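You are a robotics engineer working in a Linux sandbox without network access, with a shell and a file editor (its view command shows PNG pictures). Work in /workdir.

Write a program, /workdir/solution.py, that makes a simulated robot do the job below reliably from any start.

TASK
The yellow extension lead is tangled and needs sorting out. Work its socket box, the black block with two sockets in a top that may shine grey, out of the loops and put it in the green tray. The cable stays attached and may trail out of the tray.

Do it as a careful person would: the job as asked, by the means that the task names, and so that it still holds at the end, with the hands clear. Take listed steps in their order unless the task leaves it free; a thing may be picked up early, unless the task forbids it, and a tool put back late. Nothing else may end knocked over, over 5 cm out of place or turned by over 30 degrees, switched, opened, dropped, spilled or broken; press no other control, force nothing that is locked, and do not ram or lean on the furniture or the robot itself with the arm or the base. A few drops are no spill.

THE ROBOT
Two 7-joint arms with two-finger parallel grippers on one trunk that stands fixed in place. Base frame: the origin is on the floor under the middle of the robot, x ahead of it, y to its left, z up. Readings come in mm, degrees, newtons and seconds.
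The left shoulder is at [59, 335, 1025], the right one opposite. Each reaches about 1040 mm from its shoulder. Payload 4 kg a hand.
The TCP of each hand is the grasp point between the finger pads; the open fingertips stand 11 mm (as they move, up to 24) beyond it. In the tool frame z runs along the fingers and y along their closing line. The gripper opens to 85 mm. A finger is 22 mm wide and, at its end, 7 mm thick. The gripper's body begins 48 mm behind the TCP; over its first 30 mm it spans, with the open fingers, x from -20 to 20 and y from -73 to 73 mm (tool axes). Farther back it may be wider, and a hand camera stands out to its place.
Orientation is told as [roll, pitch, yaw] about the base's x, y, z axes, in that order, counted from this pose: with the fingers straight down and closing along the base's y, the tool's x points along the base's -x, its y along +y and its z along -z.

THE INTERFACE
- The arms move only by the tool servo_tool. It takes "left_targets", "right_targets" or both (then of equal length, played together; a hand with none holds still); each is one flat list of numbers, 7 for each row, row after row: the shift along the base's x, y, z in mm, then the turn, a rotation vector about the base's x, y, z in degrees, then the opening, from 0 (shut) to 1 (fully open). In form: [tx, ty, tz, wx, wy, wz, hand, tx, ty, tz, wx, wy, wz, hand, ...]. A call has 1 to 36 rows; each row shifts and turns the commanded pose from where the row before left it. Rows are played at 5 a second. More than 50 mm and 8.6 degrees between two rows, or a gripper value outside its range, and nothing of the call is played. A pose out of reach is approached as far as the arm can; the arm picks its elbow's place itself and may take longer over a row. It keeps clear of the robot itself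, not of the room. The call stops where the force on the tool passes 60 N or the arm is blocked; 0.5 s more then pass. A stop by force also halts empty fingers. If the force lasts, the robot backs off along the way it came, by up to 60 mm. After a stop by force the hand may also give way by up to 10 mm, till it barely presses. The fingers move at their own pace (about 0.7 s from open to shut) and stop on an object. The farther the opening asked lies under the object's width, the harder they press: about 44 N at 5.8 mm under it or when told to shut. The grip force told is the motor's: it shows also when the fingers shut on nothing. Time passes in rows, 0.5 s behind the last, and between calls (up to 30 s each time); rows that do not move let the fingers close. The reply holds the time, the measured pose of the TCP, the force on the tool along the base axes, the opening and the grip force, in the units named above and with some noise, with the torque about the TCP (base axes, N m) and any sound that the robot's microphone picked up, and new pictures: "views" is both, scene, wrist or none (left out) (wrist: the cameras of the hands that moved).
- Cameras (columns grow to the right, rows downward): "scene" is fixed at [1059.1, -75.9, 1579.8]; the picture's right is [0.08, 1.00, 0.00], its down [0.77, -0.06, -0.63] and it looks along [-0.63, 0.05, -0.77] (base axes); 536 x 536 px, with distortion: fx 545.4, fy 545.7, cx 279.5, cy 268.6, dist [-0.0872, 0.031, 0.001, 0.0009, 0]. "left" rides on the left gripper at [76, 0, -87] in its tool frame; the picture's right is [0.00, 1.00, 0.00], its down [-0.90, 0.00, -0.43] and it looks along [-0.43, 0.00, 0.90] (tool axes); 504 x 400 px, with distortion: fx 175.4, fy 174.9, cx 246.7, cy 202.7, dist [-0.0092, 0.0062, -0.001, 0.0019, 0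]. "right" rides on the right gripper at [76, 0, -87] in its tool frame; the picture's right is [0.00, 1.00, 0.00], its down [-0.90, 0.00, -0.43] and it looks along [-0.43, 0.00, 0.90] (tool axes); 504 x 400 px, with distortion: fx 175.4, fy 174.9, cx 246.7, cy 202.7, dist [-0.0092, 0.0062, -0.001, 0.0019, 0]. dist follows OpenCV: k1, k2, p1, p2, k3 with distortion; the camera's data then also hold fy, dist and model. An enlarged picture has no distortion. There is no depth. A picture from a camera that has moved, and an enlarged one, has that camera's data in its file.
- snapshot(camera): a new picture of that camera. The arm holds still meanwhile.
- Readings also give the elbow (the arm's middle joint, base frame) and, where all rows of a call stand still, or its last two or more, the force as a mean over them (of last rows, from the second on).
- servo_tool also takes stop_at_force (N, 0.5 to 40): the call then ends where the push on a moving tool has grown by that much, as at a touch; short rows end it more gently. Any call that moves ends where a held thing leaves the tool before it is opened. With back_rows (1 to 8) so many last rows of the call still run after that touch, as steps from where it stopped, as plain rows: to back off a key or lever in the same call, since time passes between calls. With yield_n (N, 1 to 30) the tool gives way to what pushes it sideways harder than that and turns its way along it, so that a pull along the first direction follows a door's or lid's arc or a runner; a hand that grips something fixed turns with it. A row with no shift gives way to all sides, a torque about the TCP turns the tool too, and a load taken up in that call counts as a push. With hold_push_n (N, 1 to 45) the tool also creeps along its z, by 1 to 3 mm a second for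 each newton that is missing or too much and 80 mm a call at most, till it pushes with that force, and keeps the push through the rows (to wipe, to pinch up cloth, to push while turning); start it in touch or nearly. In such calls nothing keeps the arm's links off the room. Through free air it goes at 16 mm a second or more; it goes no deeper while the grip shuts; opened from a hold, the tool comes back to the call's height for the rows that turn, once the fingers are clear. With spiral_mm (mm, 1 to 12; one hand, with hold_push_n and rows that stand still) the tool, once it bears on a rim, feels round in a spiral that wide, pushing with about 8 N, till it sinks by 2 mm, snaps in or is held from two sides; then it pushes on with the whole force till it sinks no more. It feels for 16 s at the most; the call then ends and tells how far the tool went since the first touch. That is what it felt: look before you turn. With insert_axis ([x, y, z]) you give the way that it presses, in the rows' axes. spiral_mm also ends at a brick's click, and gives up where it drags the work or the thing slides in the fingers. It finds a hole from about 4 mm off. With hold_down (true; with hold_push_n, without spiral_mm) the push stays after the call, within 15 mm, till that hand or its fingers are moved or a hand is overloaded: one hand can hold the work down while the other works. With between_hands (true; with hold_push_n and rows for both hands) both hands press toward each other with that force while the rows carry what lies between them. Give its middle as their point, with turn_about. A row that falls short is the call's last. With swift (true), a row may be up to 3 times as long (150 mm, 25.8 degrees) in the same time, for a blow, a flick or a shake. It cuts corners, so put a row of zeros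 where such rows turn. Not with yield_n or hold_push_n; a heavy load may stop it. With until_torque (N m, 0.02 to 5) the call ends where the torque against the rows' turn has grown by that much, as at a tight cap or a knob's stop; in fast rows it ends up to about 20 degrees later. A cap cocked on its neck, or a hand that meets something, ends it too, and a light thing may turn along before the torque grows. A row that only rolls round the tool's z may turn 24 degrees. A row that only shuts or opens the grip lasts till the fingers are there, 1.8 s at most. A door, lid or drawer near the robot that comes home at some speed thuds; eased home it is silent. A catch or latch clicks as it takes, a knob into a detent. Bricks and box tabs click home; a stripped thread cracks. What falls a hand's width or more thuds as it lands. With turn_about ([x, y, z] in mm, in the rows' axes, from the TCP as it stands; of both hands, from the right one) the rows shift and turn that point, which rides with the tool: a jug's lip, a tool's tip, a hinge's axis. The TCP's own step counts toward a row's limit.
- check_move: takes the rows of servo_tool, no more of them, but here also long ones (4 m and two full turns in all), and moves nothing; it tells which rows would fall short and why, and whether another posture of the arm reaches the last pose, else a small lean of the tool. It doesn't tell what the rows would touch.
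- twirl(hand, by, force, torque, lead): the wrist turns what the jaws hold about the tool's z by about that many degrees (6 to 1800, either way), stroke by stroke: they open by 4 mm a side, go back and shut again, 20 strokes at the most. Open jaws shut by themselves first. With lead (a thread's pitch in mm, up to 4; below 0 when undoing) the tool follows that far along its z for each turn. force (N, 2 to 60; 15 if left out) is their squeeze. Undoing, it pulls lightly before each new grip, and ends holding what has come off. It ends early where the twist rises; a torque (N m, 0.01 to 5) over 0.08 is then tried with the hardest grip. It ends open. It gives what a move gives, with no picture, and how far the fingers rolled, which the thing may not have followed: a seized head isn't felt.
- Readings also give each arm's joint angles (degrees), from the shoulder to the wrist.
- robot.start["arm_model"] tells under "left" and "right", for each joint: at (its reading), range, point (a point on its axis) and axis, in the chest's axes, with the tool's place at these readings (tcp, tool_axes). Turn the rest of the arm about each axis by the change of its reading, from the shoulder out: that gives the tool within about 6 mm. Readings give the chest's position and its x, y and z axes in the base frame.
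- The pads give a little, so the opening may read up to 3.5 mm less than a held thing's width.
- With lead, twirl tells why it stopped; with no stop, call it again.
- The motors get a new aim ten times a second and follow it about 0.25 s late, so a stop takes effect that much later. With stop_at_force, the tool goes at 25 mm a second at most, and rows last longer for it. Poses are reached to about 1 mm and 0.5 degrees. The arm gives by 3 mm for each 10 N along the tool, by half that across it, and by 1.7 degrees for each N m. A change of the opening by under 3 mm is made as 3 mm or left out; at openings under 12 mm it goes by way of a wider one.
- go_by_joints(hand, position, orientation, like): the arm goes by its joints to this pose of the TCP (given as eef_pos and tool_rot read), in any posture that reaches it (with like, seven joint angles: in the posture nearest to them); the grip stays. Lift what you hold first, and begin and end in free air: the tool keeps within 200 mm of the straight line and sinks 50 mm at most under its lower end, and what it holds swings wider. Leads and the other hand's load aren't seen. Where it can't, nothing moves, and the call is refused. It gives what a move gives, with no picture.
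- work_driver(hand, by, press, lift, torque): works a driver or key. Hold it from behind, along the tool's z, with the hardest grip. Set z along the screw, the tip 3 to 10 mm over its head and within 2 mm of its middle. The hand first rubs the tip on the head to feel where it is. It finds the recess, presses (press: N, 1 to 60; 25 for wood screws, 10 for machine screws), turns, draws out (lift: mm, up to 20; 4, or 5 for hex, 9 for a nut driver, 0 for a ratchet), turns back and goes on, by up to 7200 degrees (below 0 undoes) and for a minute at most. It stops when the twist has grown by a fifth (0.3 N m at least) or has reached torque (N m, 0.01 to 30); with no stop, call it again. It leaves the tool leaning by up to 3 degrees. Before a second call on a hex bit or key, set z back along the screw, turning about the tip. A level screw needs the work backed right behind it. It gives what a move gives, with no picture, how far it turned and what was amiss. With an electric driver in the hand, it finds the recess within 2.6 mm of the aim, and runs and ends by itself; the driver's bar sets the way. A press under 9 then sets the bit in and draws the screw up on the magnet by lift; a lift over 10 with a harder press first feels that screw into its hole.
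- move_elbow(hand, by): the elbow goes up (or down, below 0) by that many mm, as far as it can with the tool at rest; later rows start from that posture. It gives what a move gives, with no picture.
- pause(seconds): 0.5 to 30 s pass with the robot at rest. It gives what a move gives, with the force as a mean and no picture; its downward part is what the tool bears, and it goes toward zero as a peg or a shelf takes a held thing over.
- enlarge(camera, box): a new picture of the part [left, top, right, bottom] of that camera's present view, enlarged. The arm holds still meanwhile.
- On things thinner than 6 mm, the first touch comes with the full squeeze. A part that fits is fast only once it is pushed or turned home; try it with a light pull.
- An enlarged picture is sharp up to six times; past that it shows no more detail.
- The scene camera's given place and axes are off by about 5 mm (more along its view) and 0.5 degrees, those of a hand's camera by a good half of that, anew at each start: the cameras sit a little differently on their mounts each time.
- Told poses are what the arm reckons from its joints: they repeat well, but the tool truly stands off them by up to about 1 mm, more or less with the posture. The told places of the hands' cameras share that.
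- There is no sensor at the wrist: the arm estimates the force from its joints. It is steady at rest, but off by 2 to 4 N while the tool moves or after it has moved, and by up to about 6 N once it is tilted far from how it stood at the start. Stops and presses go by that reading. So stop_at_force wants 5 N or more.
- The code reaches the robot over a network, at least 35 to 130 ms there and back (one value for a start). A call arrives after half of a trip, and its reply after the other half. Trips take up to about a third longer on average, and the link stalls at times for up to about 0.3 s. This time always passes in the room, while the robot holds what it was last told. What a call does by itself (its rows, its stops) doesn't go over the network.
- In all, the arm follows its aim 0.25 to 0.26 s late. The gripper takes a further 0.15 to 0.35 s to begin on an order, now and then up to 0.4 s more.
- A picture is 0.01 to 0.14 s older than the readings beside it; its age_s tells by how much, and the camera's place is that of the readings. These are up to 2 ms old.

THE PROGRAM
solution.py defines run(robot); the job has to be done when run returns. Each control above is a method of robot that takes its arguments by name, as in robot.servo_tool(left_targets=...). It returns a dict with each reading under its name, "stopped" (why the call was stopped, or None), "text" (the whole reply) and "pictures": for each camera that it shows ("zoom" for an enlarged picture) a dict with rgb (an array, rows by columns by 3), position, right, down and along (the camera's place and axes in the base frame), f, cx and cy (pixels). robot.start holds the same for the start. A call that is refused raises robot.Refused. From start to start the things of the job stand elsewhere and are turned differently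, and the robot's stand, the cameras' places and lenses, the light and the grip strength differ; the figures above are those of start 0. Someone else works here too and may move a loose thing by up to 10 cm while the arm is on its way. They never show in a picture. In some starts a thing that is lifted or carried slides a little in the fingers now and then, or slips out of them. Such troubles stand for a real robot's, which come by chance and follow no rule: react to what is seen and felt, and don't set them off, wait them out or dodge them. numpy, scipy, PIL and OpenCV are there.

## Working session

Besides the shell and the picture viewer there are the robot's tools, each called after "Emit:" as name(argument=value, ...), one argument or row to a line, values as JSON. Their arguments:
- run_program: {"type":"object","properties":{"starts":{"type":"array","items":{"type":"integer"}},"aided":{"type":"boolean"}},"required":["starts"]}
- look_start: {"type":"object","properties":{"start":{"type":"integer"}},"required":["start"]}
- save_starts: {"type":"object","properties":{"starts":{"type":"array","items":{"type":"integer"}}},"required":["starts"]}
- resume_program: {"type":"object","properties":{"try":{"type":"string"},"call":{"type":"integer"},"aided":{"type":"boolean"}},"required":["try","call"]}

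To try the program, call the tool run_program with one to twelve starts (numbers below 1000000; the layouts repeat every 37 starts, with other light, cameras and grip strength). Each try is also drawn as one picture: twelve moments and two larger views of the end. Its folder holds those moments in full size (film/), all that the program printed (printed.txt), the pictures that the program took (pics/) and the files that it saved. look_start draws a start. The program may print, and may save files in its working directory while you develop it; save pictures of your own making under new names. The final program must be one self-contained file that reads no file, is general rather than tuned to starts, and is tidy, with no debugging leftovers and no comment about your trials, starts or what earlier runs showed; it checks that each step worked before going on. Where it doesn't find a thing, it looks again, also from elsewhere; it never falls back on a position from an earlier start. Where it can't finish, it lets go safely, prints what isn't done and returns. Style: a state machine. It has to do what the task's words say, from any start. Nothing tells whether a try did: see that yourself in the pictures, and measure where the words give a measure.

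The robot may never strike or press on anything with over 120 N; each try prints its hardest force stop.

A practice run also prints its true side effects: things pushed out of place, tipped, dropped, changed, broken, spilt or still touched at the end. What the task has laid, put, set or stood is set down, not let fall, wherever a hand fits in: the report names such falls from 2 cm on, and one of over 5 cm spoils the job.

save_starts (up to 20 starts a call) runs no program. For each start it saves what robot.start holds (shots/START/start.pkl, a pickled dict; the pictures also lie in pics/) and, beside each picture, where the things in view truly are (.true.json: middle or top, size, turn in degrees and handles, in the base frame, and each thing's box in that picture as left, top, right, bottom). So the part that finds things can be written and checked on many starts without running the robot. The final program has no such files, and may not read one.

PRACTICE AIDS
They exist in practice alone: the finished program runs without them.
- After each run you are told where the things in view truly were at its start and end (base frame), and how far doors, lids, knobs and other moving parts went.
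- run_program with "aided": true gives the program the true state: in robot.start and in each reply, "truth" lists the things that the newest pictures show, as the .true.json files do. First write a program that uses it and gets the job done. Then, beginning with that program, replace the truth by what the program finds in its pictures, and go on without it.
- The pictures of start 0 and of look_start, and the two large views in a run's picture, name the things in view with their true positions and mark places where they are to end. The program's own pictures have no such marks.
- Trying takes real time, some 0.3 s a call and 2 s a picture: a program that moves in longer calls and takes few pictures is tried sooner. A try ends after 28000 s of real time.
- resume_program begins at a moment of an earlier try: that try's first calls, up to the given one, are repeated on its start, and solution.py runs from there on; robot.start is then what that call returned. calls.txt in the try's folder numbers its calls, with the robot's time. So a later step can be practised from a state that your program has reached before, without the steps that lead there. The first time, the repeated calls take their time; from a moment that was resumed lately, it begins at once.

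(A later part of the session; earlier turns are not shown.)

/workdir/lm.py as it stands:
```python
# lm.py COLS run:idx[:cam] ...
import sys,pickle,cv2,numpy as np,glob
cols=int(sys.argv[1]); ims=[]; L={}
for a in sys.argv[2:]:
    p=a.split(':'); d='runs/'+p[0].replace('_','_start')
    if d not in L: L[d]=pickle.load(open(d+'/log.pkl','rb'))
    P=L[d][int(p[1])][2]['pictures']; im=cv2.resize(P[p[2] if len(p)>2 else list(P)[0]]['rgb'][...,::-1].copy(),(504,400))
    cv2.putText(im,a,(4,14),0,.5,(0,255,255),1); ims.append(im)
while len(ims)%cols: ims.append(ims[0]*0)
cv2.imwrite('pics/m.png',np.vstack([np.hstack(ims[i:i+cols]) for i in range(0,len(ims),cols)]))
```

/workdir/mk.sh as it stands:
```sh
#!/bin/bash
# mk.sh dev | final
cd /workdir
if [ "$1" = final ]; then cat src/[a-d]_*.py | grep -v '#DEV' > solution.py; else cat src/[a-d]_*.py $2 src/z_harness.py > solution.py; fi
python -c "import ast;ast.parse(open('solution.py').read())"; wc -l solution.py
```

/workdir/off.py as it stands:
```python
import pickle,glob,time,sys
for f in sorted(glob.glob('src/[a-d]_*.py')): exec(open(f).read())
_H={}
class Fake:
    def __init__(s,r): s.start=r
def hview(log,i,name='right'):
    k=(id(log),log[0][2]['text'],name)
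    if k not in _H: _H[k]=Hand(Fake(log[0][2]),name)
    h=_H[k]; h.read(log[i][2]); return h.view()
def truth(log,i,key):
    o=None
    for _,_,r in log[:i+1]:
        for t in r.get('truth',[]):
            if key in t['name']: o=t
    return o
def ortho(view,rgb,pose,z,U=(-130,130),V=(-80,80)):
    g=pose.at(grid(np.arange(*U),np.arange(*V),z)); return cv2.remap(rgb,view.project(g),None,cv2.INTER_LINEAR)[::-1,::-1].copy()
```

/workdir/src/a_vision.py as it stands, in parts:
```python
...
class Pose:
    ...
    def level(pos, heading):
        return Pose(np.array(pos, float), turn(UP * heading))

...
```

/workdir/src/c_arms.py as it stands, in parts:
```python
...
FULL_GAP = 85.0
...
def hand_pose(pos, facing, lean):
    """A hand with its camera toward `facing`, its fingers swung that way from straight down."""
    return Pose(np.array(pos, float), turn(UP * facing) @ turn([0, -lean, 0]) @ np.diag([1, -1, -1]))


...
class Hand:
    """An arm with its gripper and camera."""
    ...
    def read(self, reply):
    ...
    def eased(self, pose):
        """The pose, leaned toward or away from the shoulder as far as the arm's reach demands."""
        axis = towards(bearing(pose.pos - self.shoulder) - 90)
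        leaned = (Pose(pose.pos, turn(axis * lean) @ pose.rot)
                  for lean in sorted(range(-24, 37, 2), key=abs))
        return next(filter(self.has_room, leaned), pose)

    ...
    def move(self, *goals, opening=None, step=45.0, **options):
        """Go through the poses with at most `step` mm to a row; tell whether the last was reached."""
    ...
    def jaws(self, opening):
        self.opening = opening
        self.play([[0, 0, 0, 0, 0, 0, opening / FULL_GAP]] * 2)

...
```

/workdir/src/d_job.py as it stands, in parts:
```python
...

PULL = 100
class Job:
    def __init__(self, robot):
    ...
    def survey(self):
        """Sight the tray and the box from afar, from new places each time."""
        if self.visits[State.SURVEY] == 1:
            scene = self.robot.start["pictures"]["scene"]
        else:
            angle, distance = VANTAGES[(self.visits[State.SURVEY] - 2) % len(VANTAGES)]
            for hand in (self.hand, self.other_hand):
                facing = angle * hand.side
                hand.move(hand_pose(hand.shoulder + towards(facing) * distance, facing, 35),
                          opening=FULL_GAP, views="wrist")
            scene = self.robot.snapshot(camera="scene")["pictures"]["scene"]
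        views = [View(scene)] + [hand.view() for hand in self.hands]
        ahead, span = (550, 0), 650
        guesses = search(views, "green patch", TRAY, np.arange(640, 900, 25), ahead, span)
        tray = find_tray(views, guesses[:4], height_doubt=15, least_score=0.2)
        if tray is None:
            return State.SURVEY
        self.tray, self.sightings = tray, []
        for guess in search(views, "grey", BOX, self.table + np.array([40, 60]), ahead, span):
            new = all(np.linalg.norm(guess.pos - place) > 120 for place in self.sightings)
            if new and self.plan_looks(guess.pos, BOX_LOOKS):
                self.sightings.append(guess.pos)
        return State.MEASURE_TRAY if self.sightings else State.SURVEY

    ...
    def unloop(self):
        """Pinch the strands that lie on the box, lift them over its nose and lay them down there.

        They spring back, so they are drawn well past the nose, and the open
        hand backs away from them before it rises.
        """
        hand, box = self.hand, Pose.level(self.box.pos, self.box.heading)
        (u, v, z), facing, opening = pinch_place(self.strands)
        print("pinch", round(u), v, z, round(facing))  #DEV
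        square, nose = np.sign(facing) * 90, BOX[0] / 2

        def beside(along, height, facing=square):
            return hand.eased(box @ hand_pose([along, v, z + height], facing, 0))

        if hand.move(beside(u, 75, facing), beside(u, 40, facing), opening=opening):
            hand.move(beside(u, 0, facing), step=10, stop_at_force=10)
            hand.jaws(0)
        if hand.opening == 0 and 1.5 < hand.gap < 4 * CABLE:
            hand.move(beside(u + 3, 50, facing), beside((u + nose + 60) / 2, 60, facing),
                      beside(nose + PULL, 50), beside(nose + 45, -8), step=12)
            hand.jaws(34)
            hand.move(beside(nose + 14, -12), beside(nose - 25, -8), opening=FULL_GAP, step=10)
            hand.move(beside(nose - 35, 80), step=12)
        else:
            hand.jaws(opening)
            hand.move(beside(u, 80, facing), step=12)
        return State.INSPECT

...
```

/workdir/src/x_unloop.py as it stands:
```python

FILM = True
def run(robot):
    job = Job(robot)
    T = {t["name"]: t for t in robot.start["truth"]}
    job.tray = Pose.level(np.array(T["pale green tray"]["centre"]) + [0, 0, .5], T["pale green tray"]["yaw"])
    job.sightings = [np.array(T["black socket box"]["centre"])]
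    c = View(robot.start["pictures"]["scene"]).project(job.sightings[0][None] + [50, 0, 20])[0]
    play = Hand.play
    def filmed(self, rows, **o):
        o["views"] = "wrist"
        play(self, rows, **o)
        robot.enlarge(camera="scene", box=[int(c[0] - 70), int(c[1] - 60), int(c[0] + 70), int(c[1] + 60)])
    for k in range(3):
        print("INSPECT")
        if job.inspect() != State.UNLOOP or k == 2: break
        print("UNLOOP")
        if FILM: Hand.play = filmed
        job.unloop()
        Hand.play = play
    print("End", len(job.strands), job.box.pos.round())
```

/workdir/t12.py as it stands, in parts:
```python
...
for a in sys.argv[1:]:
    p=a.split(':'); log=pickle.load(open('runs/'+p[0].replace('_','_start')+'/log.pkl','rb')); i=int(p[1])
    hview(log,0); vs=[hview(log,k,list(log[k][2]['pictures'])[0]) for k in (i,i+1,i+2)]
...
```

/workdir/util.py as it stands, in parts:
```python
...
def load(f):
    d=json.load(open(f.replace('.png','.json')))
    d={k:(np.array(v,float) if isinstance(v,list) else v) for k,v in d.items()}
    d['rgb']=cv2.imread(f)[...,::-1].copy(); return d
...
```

View /workdir/runs/005_start3/film.png

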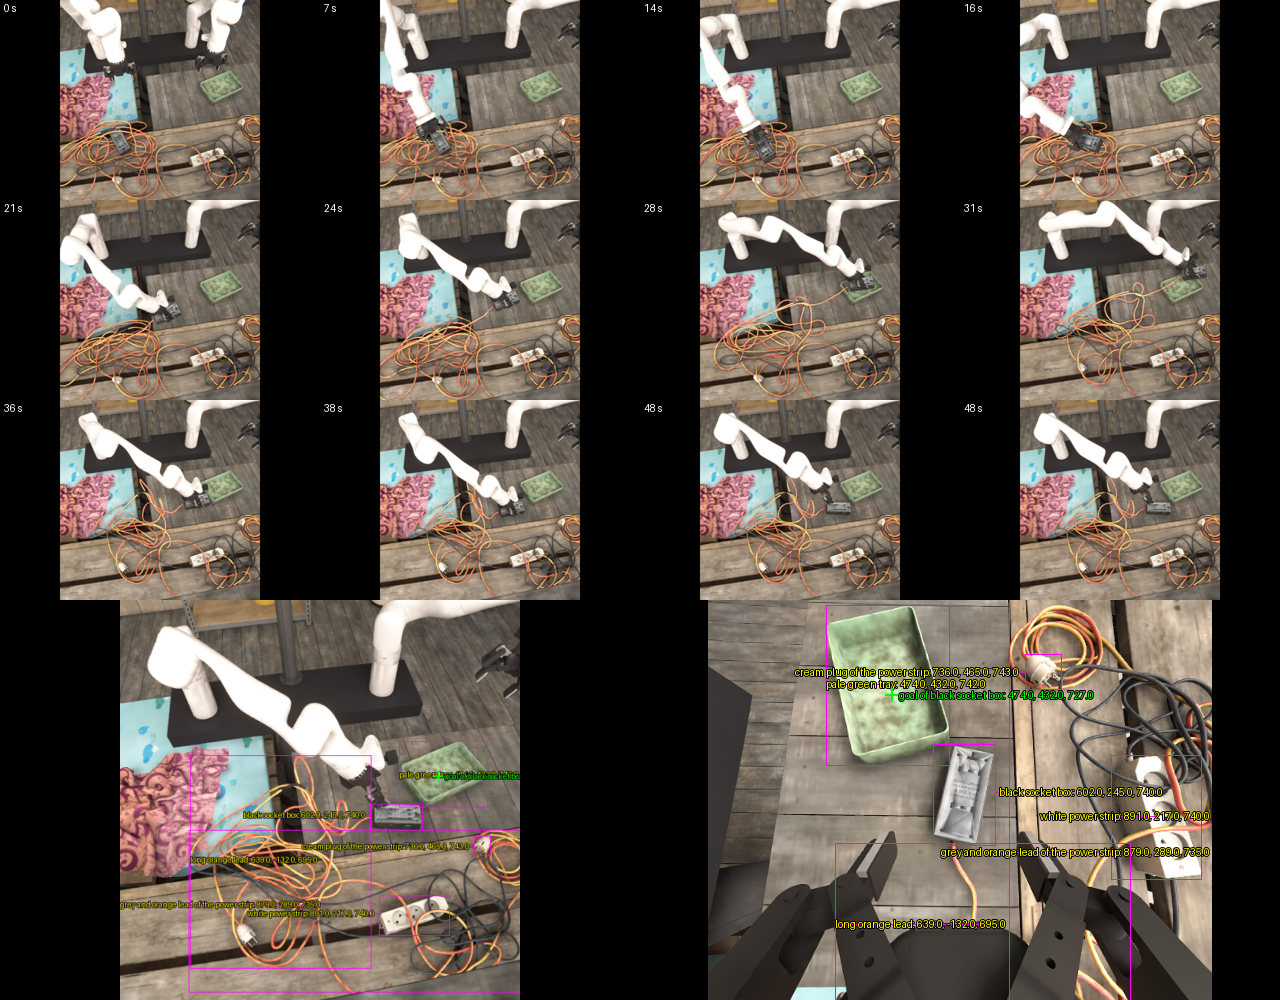

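View /workdir/runs/003_start0/film.png

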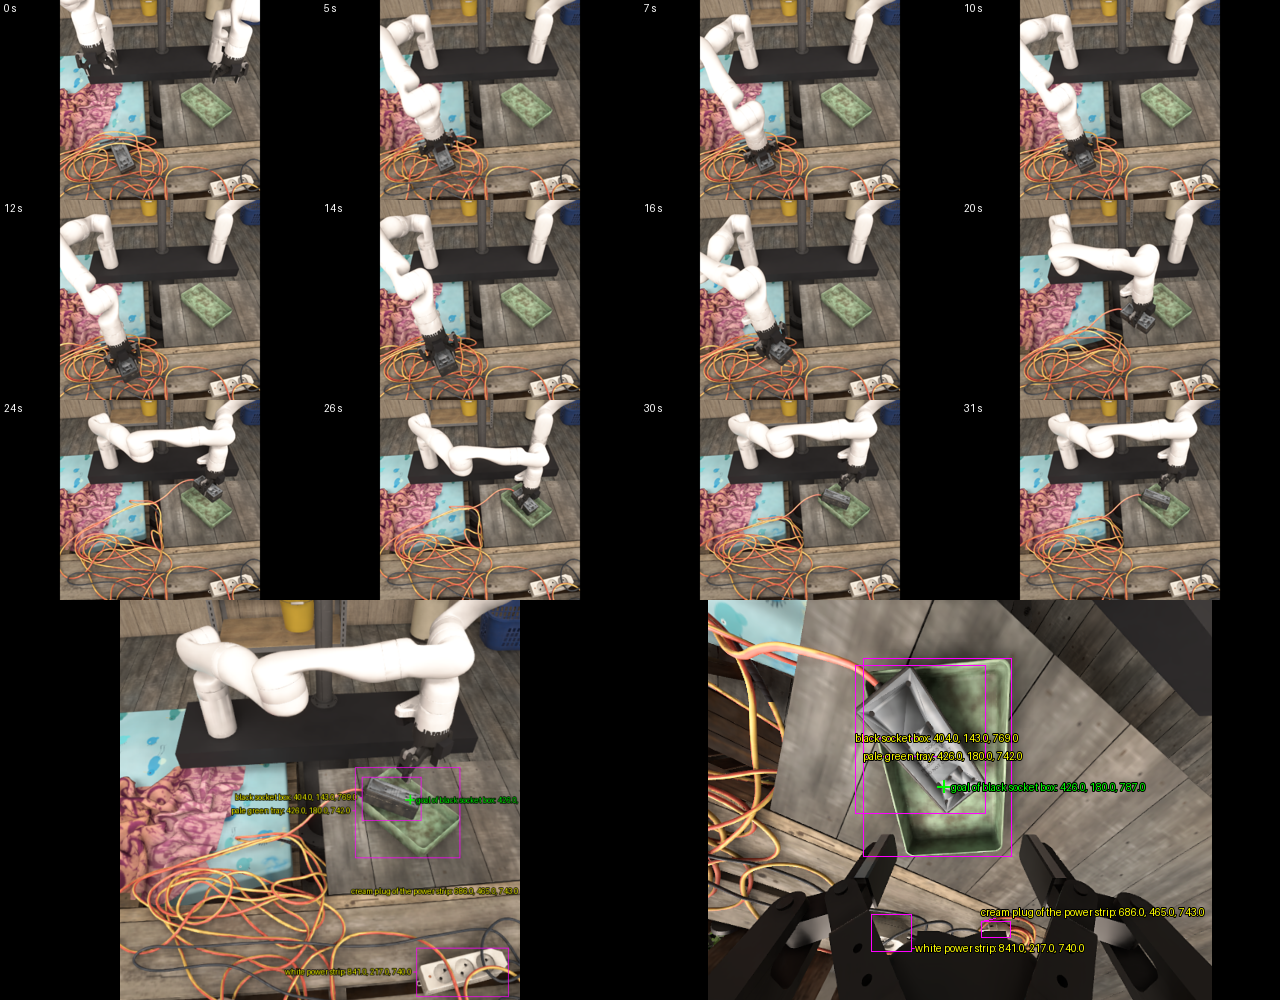

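View /workdir/runs/014_start13/film.png

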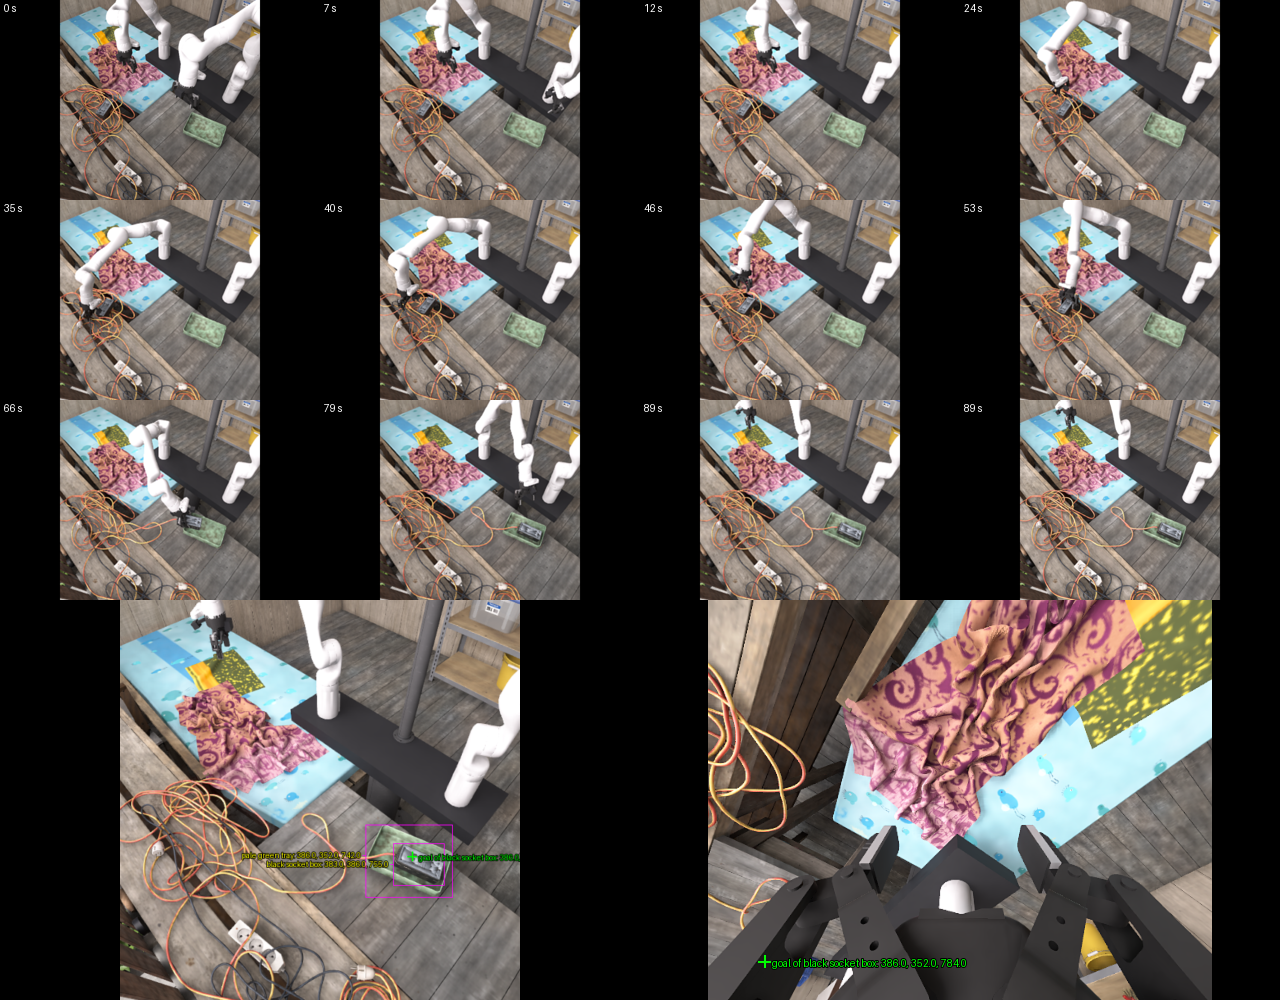

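```bash
cd /workdir; cat > src/x_step.py <<'E'

def run(robot):
    hand = Hand(robot, "right"); hand.opening = 0
    box = Pose.level([734, -223, 755], 23); nose = 71
    def beside(along, height): return hand.eased(box @ hand_pose([along, -53, 21 + height], 90, 0))
    for a, h, o in [(45, -8, 34), (45, -8, 60), (45, -8, 85), (35, -10, 85), (25, -12, 85), (15, -12, 85), (5, -12, 85), (-5, -12, 85), (-5, 10, 85), (-5, 30, 85), (-5, 50, 85), (-5, 90, 85)]:
        hand.move(beside(nose + a, h), opening=o, step=5, views="wrist")
E
./mk.sh dev src/x_step.py; cat runs/016_start10/calls.txt | cut -c1-100 | head -14
```

```text
912 solution.py
1 6.0 s servo_tool
2 7.4 s servo_tool
3 9.3 s servo_tool
4 13.8 s servo_tool
5 13.8 s enlarge
6 15.9 s servo_tool
7 15.9 s enlarge
8 17.9 s servo_tool
9 17.9 s enlarge
10 25.3 s servo_tool
11 25.3 s enlarge
12 26.7 s servo_tool
13 26.7 s enlarge
14 29.6 s servo_tool
```

Emit:
resume_program(
  try="016_start10",
  call=11,
  aided=true,
)

```text
start 10: the program ran to its end; ended at 42 s after 12 calls; force stops 0; side effects: long lead is still touched; picture: runs/017_start10/film.png
truly, at the start (base frame, mm): black socket box middle [733.0, -224.0, 754.0], turned -157.0 degrees; pale green tray middle [490.0, 167.0, 742.0], turned 148.0 degrees; tool drawer middle [453.0, 294.0, 606.0], slid to 0.0 (shut 0.0, open 260.0); cream plug of the power strip middle [736.0, 465.0, 743.0], turned -139.0 degrees
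truly, at the end (base frame, mm): black socket box middle [688.0, -230.0, 751.0], turned -152.0 degrees; pale green tray middle [490.0, 167.0, 742.0], turned 148.0 degrees; long orange lead middle [784.0, -277.0, 738.0]; white plug of the long lead middle [931.0, -247.0, 745.0], turned -28.0 degrees; piece of coconut husk middle [1105.0, -381.0, 704.0], turned -90.0 degrees; roll of black tape middle [1105.0, -86.0, 705.0], turned -90.0 degrees; tool drawer middle [453.0, 294.0, 606.0], slid to 0.0 (shut 0.0, open 260.0); cream plug of the power strip middle [736.0, 465.0, 742.0], turned -140.0 degrees
truly, parts that move: tool drawer slides from 0 (shut) to 260 (open) mm: 0 at the start, 0 to 0 on the way, 0 at the end
 | tilt 169 | short: 0
```

```bash
cd /workdir; grep '#\|T  box' runs/017_start10/full.txt | cut -c1-80; python lm.py 3 017_10:3 017_10:4 017_10:5 017_10:6 017_10:7 017_10:8 017_10:9 017_10:11 017_10:12
```

```text
        T  box [736.0, -223.0, 754.0] 25 178
   #1 t=26.6 r [862, -226, 768] [19, -5, -68] [-1, 1, 2] 34.3 [-4, 81, -61, 31, 
   #2 t=27.8 r [861, -226, 767] [19, -5, -68] [-1, 3, -1] 60.3 [-5, 81, -60, 33,
   #3 t=29.1 r [862, -227, 768] [19, -5, -68] [-2, 2, -2] 85.3 [-4, 81, -61, 33,
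        T  box [732.0, -224.0, 754.0] 25 177
   #4 t=30.2 r [853, -230, 766] [18, -5, -68] [0, 1, 0] 85.3 [-5, 81, -60, 33, 6
        T  box [722.0, -227.0, 754.0] 25 177
   #5 t=31.4 r [843, -234, 764] [15, -4, -67] [0, 3, 1] 85.3 [-4, 81, -60, 32, 6
        T  box [712.0, -229.0, 753.0] 25 175
   #6 t=32.4 r [834, -238, 765] [13, -4, -67] [0, 2, 2] 85.3 [-4, 81, -60, 31, 6
        T  box [703.0, -230.0, 753.0] 25 173
   #7 t=33.5 r [825, -241, 764] [12, -3, -67] [1, 2, 2] 85.3 [-4, 81, -60, 31, 6
        T  box [694.0, -230.0, 752.0] 27 171
   #8 t=34.7 r [815, -246, 764] [12, -3, -68] [0, 1, 1] 85.3 [-7, 80, -60, 36, 6
        T  box [687.0, -230.0, 750.0] 28 168
   #9 t=36.2 r [815, -246, 786] [12, -3, -67] [-1, 1, -1] 85.3 [-6, 78, -60, 36,
        T  box [685.0, -229.0, 751.0] 29 162
   #10 t=37.7 r [815, -246, 805] [11, -3, -67] [-1, -1, 0] 85.3 [-6, 77, -60, 33
        T  box [686.0, -229.0, 751.0] 29 165
   #11 t=39.4 r [816, -246, 826] [12, -3, -67] [-3, 0, -2] 85.3 [-6, 76, -62, 33
   #12 t=42.3 r [816, -248, 867] [13, -4, -68] [-2, 0, -1] 85.3 [-7, 72, -62, 35
        T  box [688.0, -230.0, 751.0] 28 169
```

View /workdir/pics/m.png

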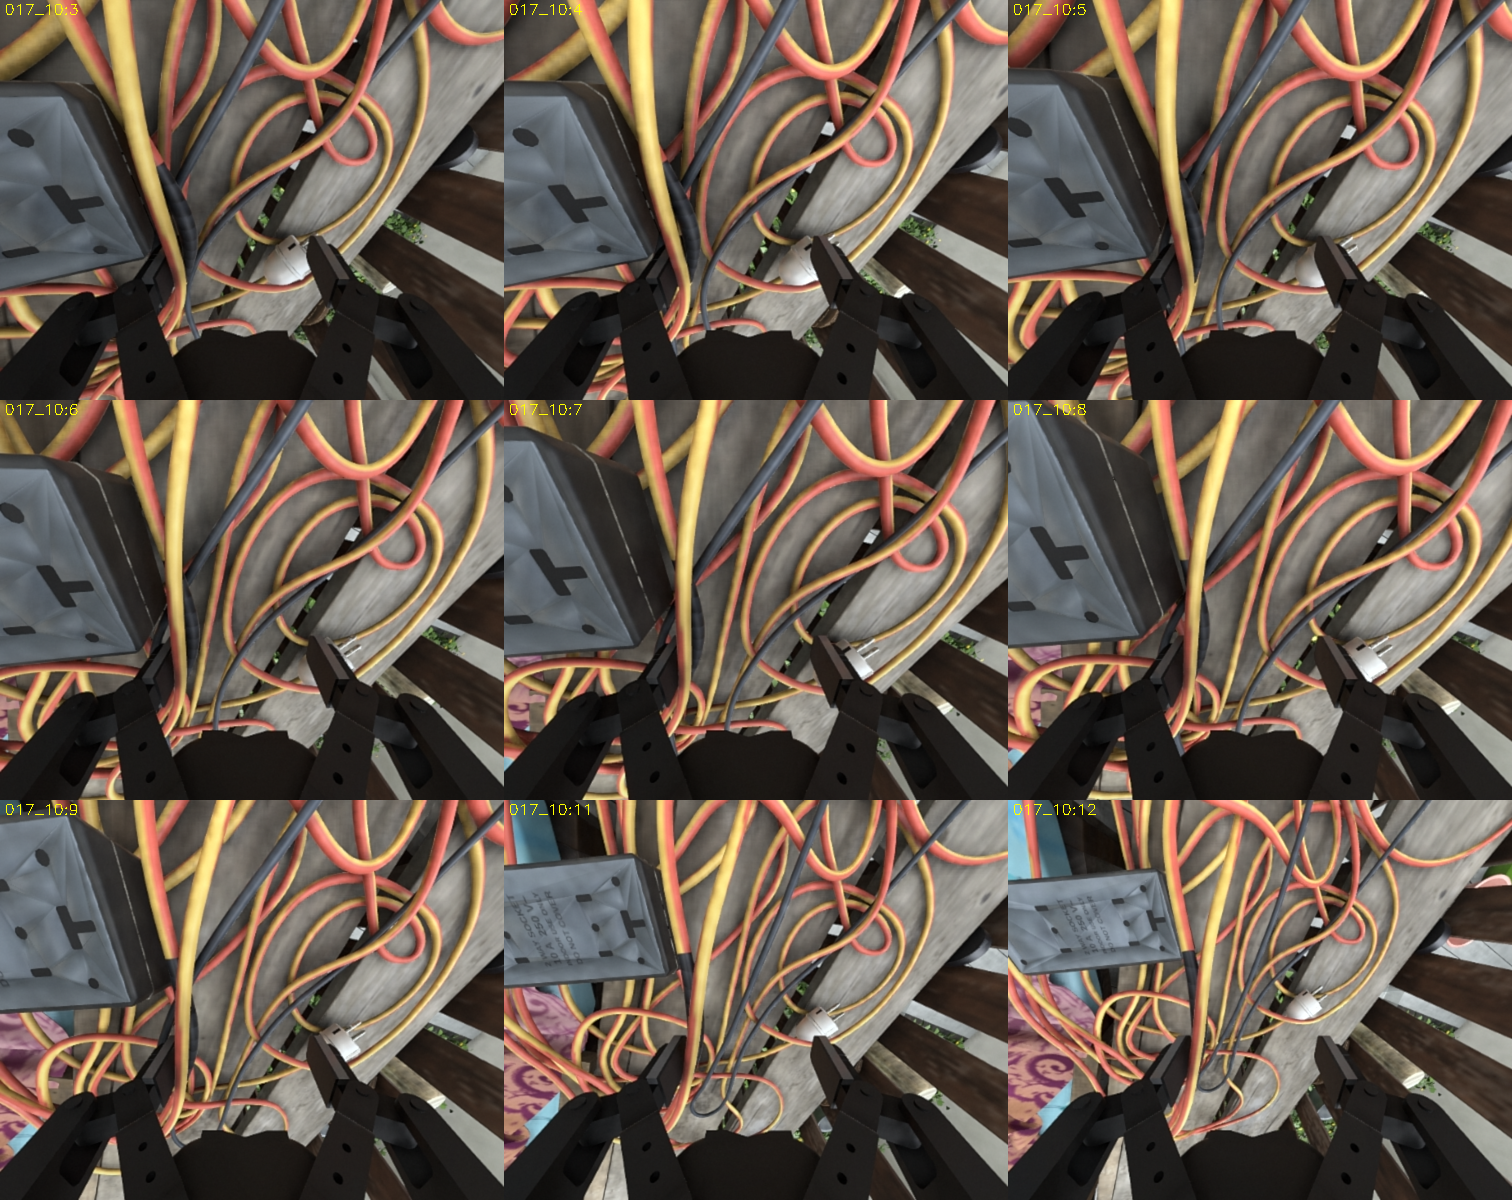

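```bash
cd /workdir; python lm.py 3 016_10:4 016_10:6 016_10:8 016_9:5 016_9:7 016_9:9 016_4:5 016_4:7 016_4:9
```

```text
(no output)
```

View /workdir/pics/m.png

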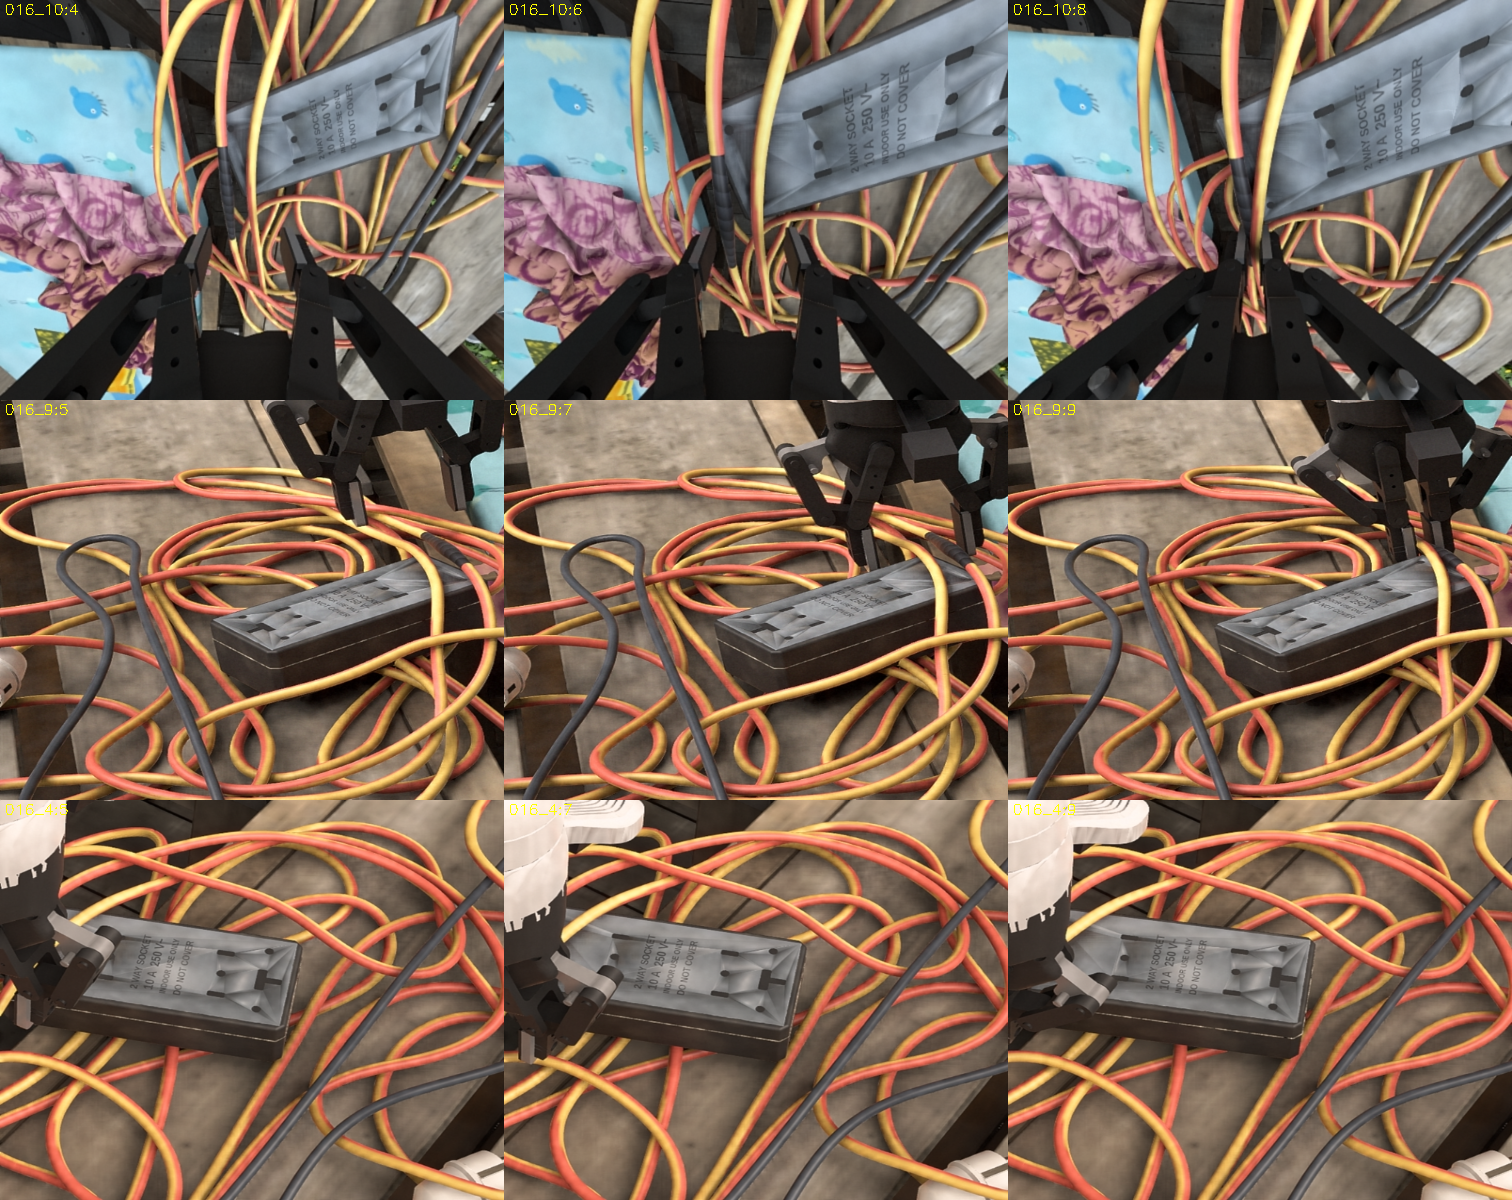

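```bash
cd /workdir; python - <<'E'
s=open('src/d_job.py').read()
old=s[s.index("            hand.move(beside(u + 3, 50"):s.index("        else:\n            hand.jaws(opening)")]
new='''            hand.move(beside(u + 3, 50, facing), beside((u + nose + 60) / 2, 60, facing),
                      beside(nose + 65, 50), beside(nose + 60, 18), step=12)
            hand.move(beside(nose + 22, 0), beside(nose, -2), step=8)
            hand.jaws(FULL_GAP)
            hand.move(beside(nose - 15, 80), step=12)
'''
s=s.replace(old,new).replace("PULL = 100\n","").replace("hand.move(beside(u, 0, facing), step=10","hand.move(beside(u, 5, facing), step=10")
open('src/d_job.py','w').write(s)
E
sed -i 's/len(job.strands), job.box.pos.round()/len(job.strands), job.box and job.box.pos.round()/' src/x_unloop.py; ./mk.sh dev src/x_unloop.py
```

```text
925 solution.py
```

Emit:
run_program(
  starts=[4,10,9,12],
  aided=true,
)

```text
start 4: the program ran to its end; ended at 63 s after 37 calls; force stops 0; side effects: none; picture: runs/018_start4/film.png
truly, at the start (base frame, mm): black socket box middle [733.0, -224.0, 754.0], turned -157.0 degrees; pale green tray middle [426.0, 379.0, 742.0], turned 125.0 degrees; long orange lead middle [772.0, -283.0, 730.0]; cream plug of the power strip middle [736.0, 465.0, 743.0], turned -139.0 degrees
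truly, at the end (base frame, mm): black socket box middle [711.0, -231.0, 755.0], turned -155.0 degrees; pale green tray middle [426.0, 379.0, 742.0], turned 125.0 degrees; long orange lead middle [790.0, -273.0, 729.0]; white plug of the long lead middle [931.0, -248.0, 745.0], turned -27.0 degrees; cream plug of the power strip middle [736.0, 465.0, 743.0], turned -139.0 degrees
INSPECT UNLOOP INSPECT UNLOOP INSPECT End 0 [ 711. -231.  755.] | tilt 172 | short: 0

start 10: the program ran to its end; ended at 36 s after 20 calls; force stops 0; side effects: none; picture: runs/018_start10/film.png
truly, at the start (base frame, mm): black socket box middle [733.0, -224.0, 754.0], turned -157.0 degrees; pale green tray middle [490.0, 167.0, 742.0], turned 148.0 degrees; tool drawer middle [453.0, 294.0, 606.0], slid to 0.0 (shut 0.0, open 260.0); cream plug of the power strip middle [736.0, 465.0, 743.0], turned -139.0 degrees
truly, at the end (base frame, mm): black socket box middle [716.0, -230.0, 754.0], turned -155.0 degrees; pale green tray middle [490.0, 167.0, 742.0], turned 148.0 degrees; long orange lead middle [788.0, -275.0, 730.0]; white plug of the long lead middle [931.0, -247.0, 745.0], turned -28.0 degrees; tool drawer middle [453.0, 294.0, 606.0], slid to 0.0 (shut 0.0, open 260.0); cream plug of the power strip middle [736.0, 465.0, 743.0], turned -139.0 degrees; white power strip middle [891.0, 217.0, 740.0], turned -82.0 degrees
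truly, parts that move: tool drawer slides from 0 (shut) to 260 (open) mm: 0 at the start, 0 to 0 on the way, 0 at the end
INSPECT UNLOOP INSPECT End 0 [ 717. -229.  755.] | tilt 174 | short: 0

start 9: the program ran to its end; ended at 64 s after 37 calls; force stops 0; side effects: none; picture: runs/018_start9/film.png
truly, at the start (base frame, mm): black socket box middle [683.0, -224.0, 754.0], turned -157.0 degrees; pale green tray middle [526.0, 243.0, 742.0], turned -90.0 degrees; cream plug of the power strip middle [686.0, 465.0, 743.0], turned -139.0 degrees; tool drawer middle [403.0, 294.0, 606.0], slid to 0.0 (shut 0.0, open 260.0); long orange lead middle [722.0, -283.0, 730.0]; white power strip middle [841.0, 217.0, 740.0], turned -82.0 degrees; grey and orange lead of the power strip middle [845.0, 282.0, 735.0]
truly, at the end (base frame, mm): black socket box middle [643.0, -240.0, 752.0], turned -156.0 degrees; pale green tray middle [526.0, 243.0, 742.0], turned -90.0 degrees; long orange lead middle [737.0, -274.0, 729.0]; white plug of the long lead middle [881.0, -247.0, 745.0], turned -27.0 degrees; cream plug of the power strip middle [686.0, 465.0, 743.0], turned -139.0 degrees; tool drawer middle [403.0, 294.0, 606.0], slid to 0.0 (shut 0.0, open 260.0); white power strip middle [841.0, 217.0, 740.0], turned -82.0 degrees; grey and orange lead of the power strip middle [847.0, 282.0, 734.0]
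truly, parts that move: tool drawer slides from 0 (shut) to 260 (open) mm: 0 at the start, 0 to 0 on the way, 0 at the end
INSPECT UNLOOP INSPECT UNLOOP INSPECT End 0 [ 642. -240.  752.] | tilt 168 | short: 0

start 12: the program ran to its end; ended at 66 s after 37 calls; force stops 0; side effects: none; picture: runs/018_start12/film.png
truly, at the start (base frame, mm): black socket box middle [733.0, -224.0, 754.0], turned -157.0 degrees; pale green tray middle [436.0, 145.0, 742.0], turned 11.0 degrees
truly, at the end (base frame, mm): black socket box middle [690.0, -239.0, 751.0], turned -154.0 degrees; pale green tray middle [436.0, 145.0, 742.0], turned 11.0 degrees; long orange lead middle [786.0, -273.0, 729.0]; white plug of the long lead middle [931.0, -247.0, 745.0], turned -28.0 degrees
INSPECT UNLOOP INSPECT UNLOOP INSPECT End 89 [ 693. -237.  754.] | tilt 168 | short: 0
```

```bash
cd /workdir; grep '#\|T  box' runs/018_start10/full.txt | cut -c1-70 | sed -n 6,18p; python lm.py 4 018_10:10 018_10:12 018_10:14 018_10:16 018_4:10 018_4:12 018_4:14 018_4:16 018_9:11 018_9:13 018_9:15 018_9:17
```

```text
   #6 t=15.7 r [683, -302, 782] [0, 0, -87] [-3, 3, 1] 51.2 [-20, 71, 
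   #8 t=17.7 r [683, -302, 782] [0, 0, -87] [-3, 2, 2] 6.8 [-20, 71, -
        T  box [736.0, -223.0, 754.0] 25 178
   #10 t=23.5 r [875, -221, 795] [24, -6, -68] [-1, -1, -1] 6.5 [-6, 7
        T  box [736.0, -223.0, 754.0] 25 179
   #12 t=26.1 r [821, -244, 776] [11, -4, -67] [0, 1, 1] 6.0 [-4, 79, 
        T  box [725.0, -226.0, 754.0] 25 177
   #14 t=27.9 r [820, -244, 776] [11, -4, -67] [-1, 2, -1] 85.3 [-5, 7
        T  box [716.0, -230.0, 754.0] 25 174
   #16 t=29.9 r [806, -250, 856] [11, -4, -67] [0, 0, -1] 85.3 [-7, 72
   #18 t=33.8 r [578, -208, 876] [0, 25, -171] [-1, 0, 0] 85.3 [-8, 32
   #19 t=35.0 r [675, -293, 866] [0, 25, -171] [-2, 2, -1] 85.3 [-22, 
   #20 t=36.1 r [717, -180, 866] [0, 25, -171] [0, -1, -1] 85.3 [-6, 4
```

View /workdir/pics/m.png

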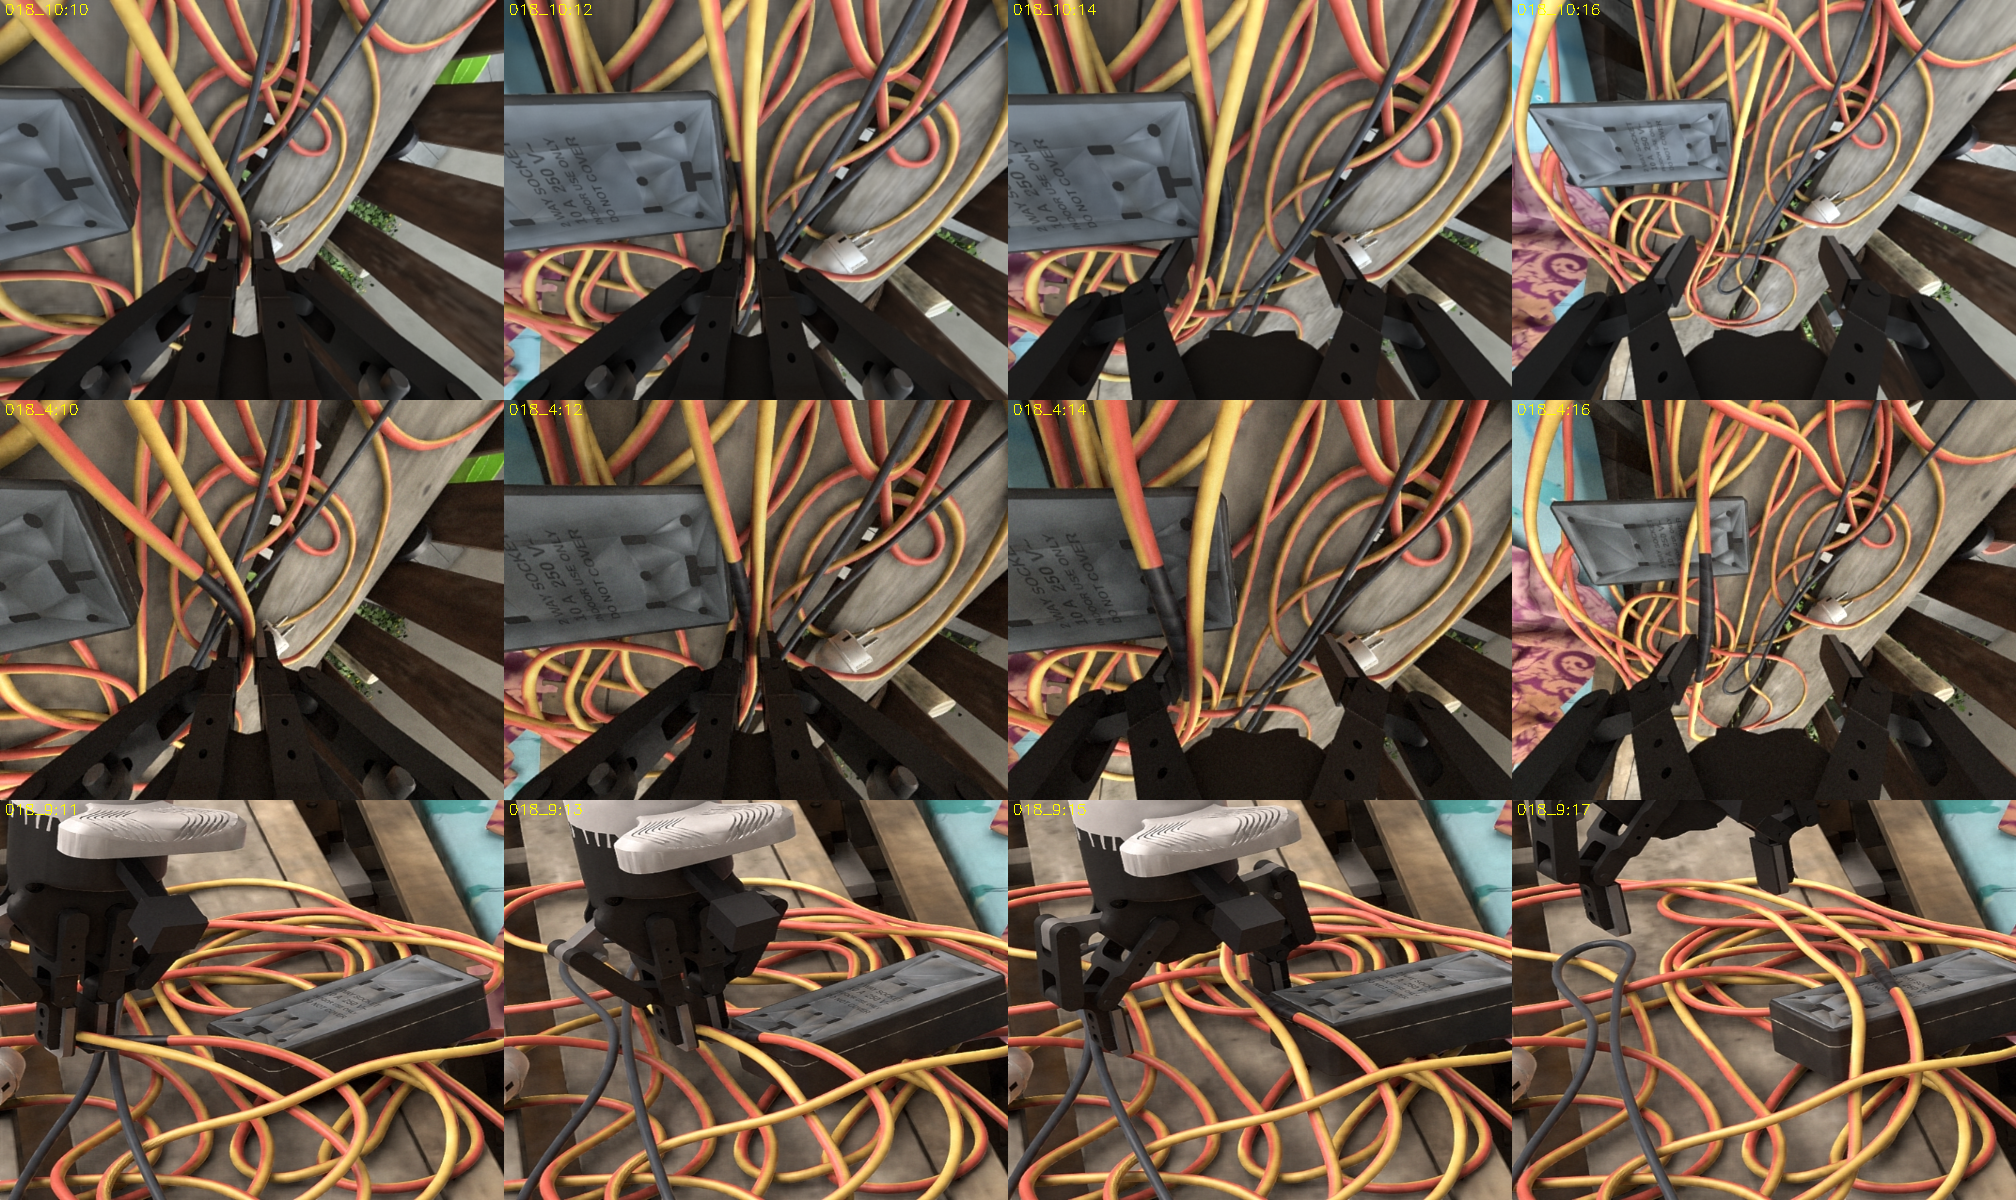

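```bash
cd /workdir; cat > t13.py <<'E'
exec(open('off.py').read())
cols=[]
for a in sys.argv[2:]:
    p=a.split(':'); log=pickle.load(open('runs/'+p[0].replace('_','_start')+'/log.pkl','rb')); i=int(p[1])
    hview(log,0); v=hview(log,i); b=truth(log,0,'box'); box=Pose.level(b['centre'],b['yaw']+180)
    im=ortho(v,log[i][2]['pictures']['right']['rgb'][...,::-1].copy(),box,8,(-160,260),(-400,220))
    for u in range(-150,260,50):
        for w in range(-400,220,50): cv2.circle(im,(219-w,259-u),2 if u and w else 3,(255,255,0),-1)
    cv2.putText(im,a,(4,14),0,.5,(0,255,255),1); cols.append(im)
n=int(sys.argv[1])
while len(cols)%n: cols.append(cols[0]*0)
cv2.imwrite('pics/m.png',np.vstack([np.hstack(cols[i:i+n]) for i in range(0,len(cols),n)]))
E
python t13.py 3 014_5:5 014_5:15 014_9:15 014_13:15 014_6:15 014_12:15
```

```text
(no output)
```

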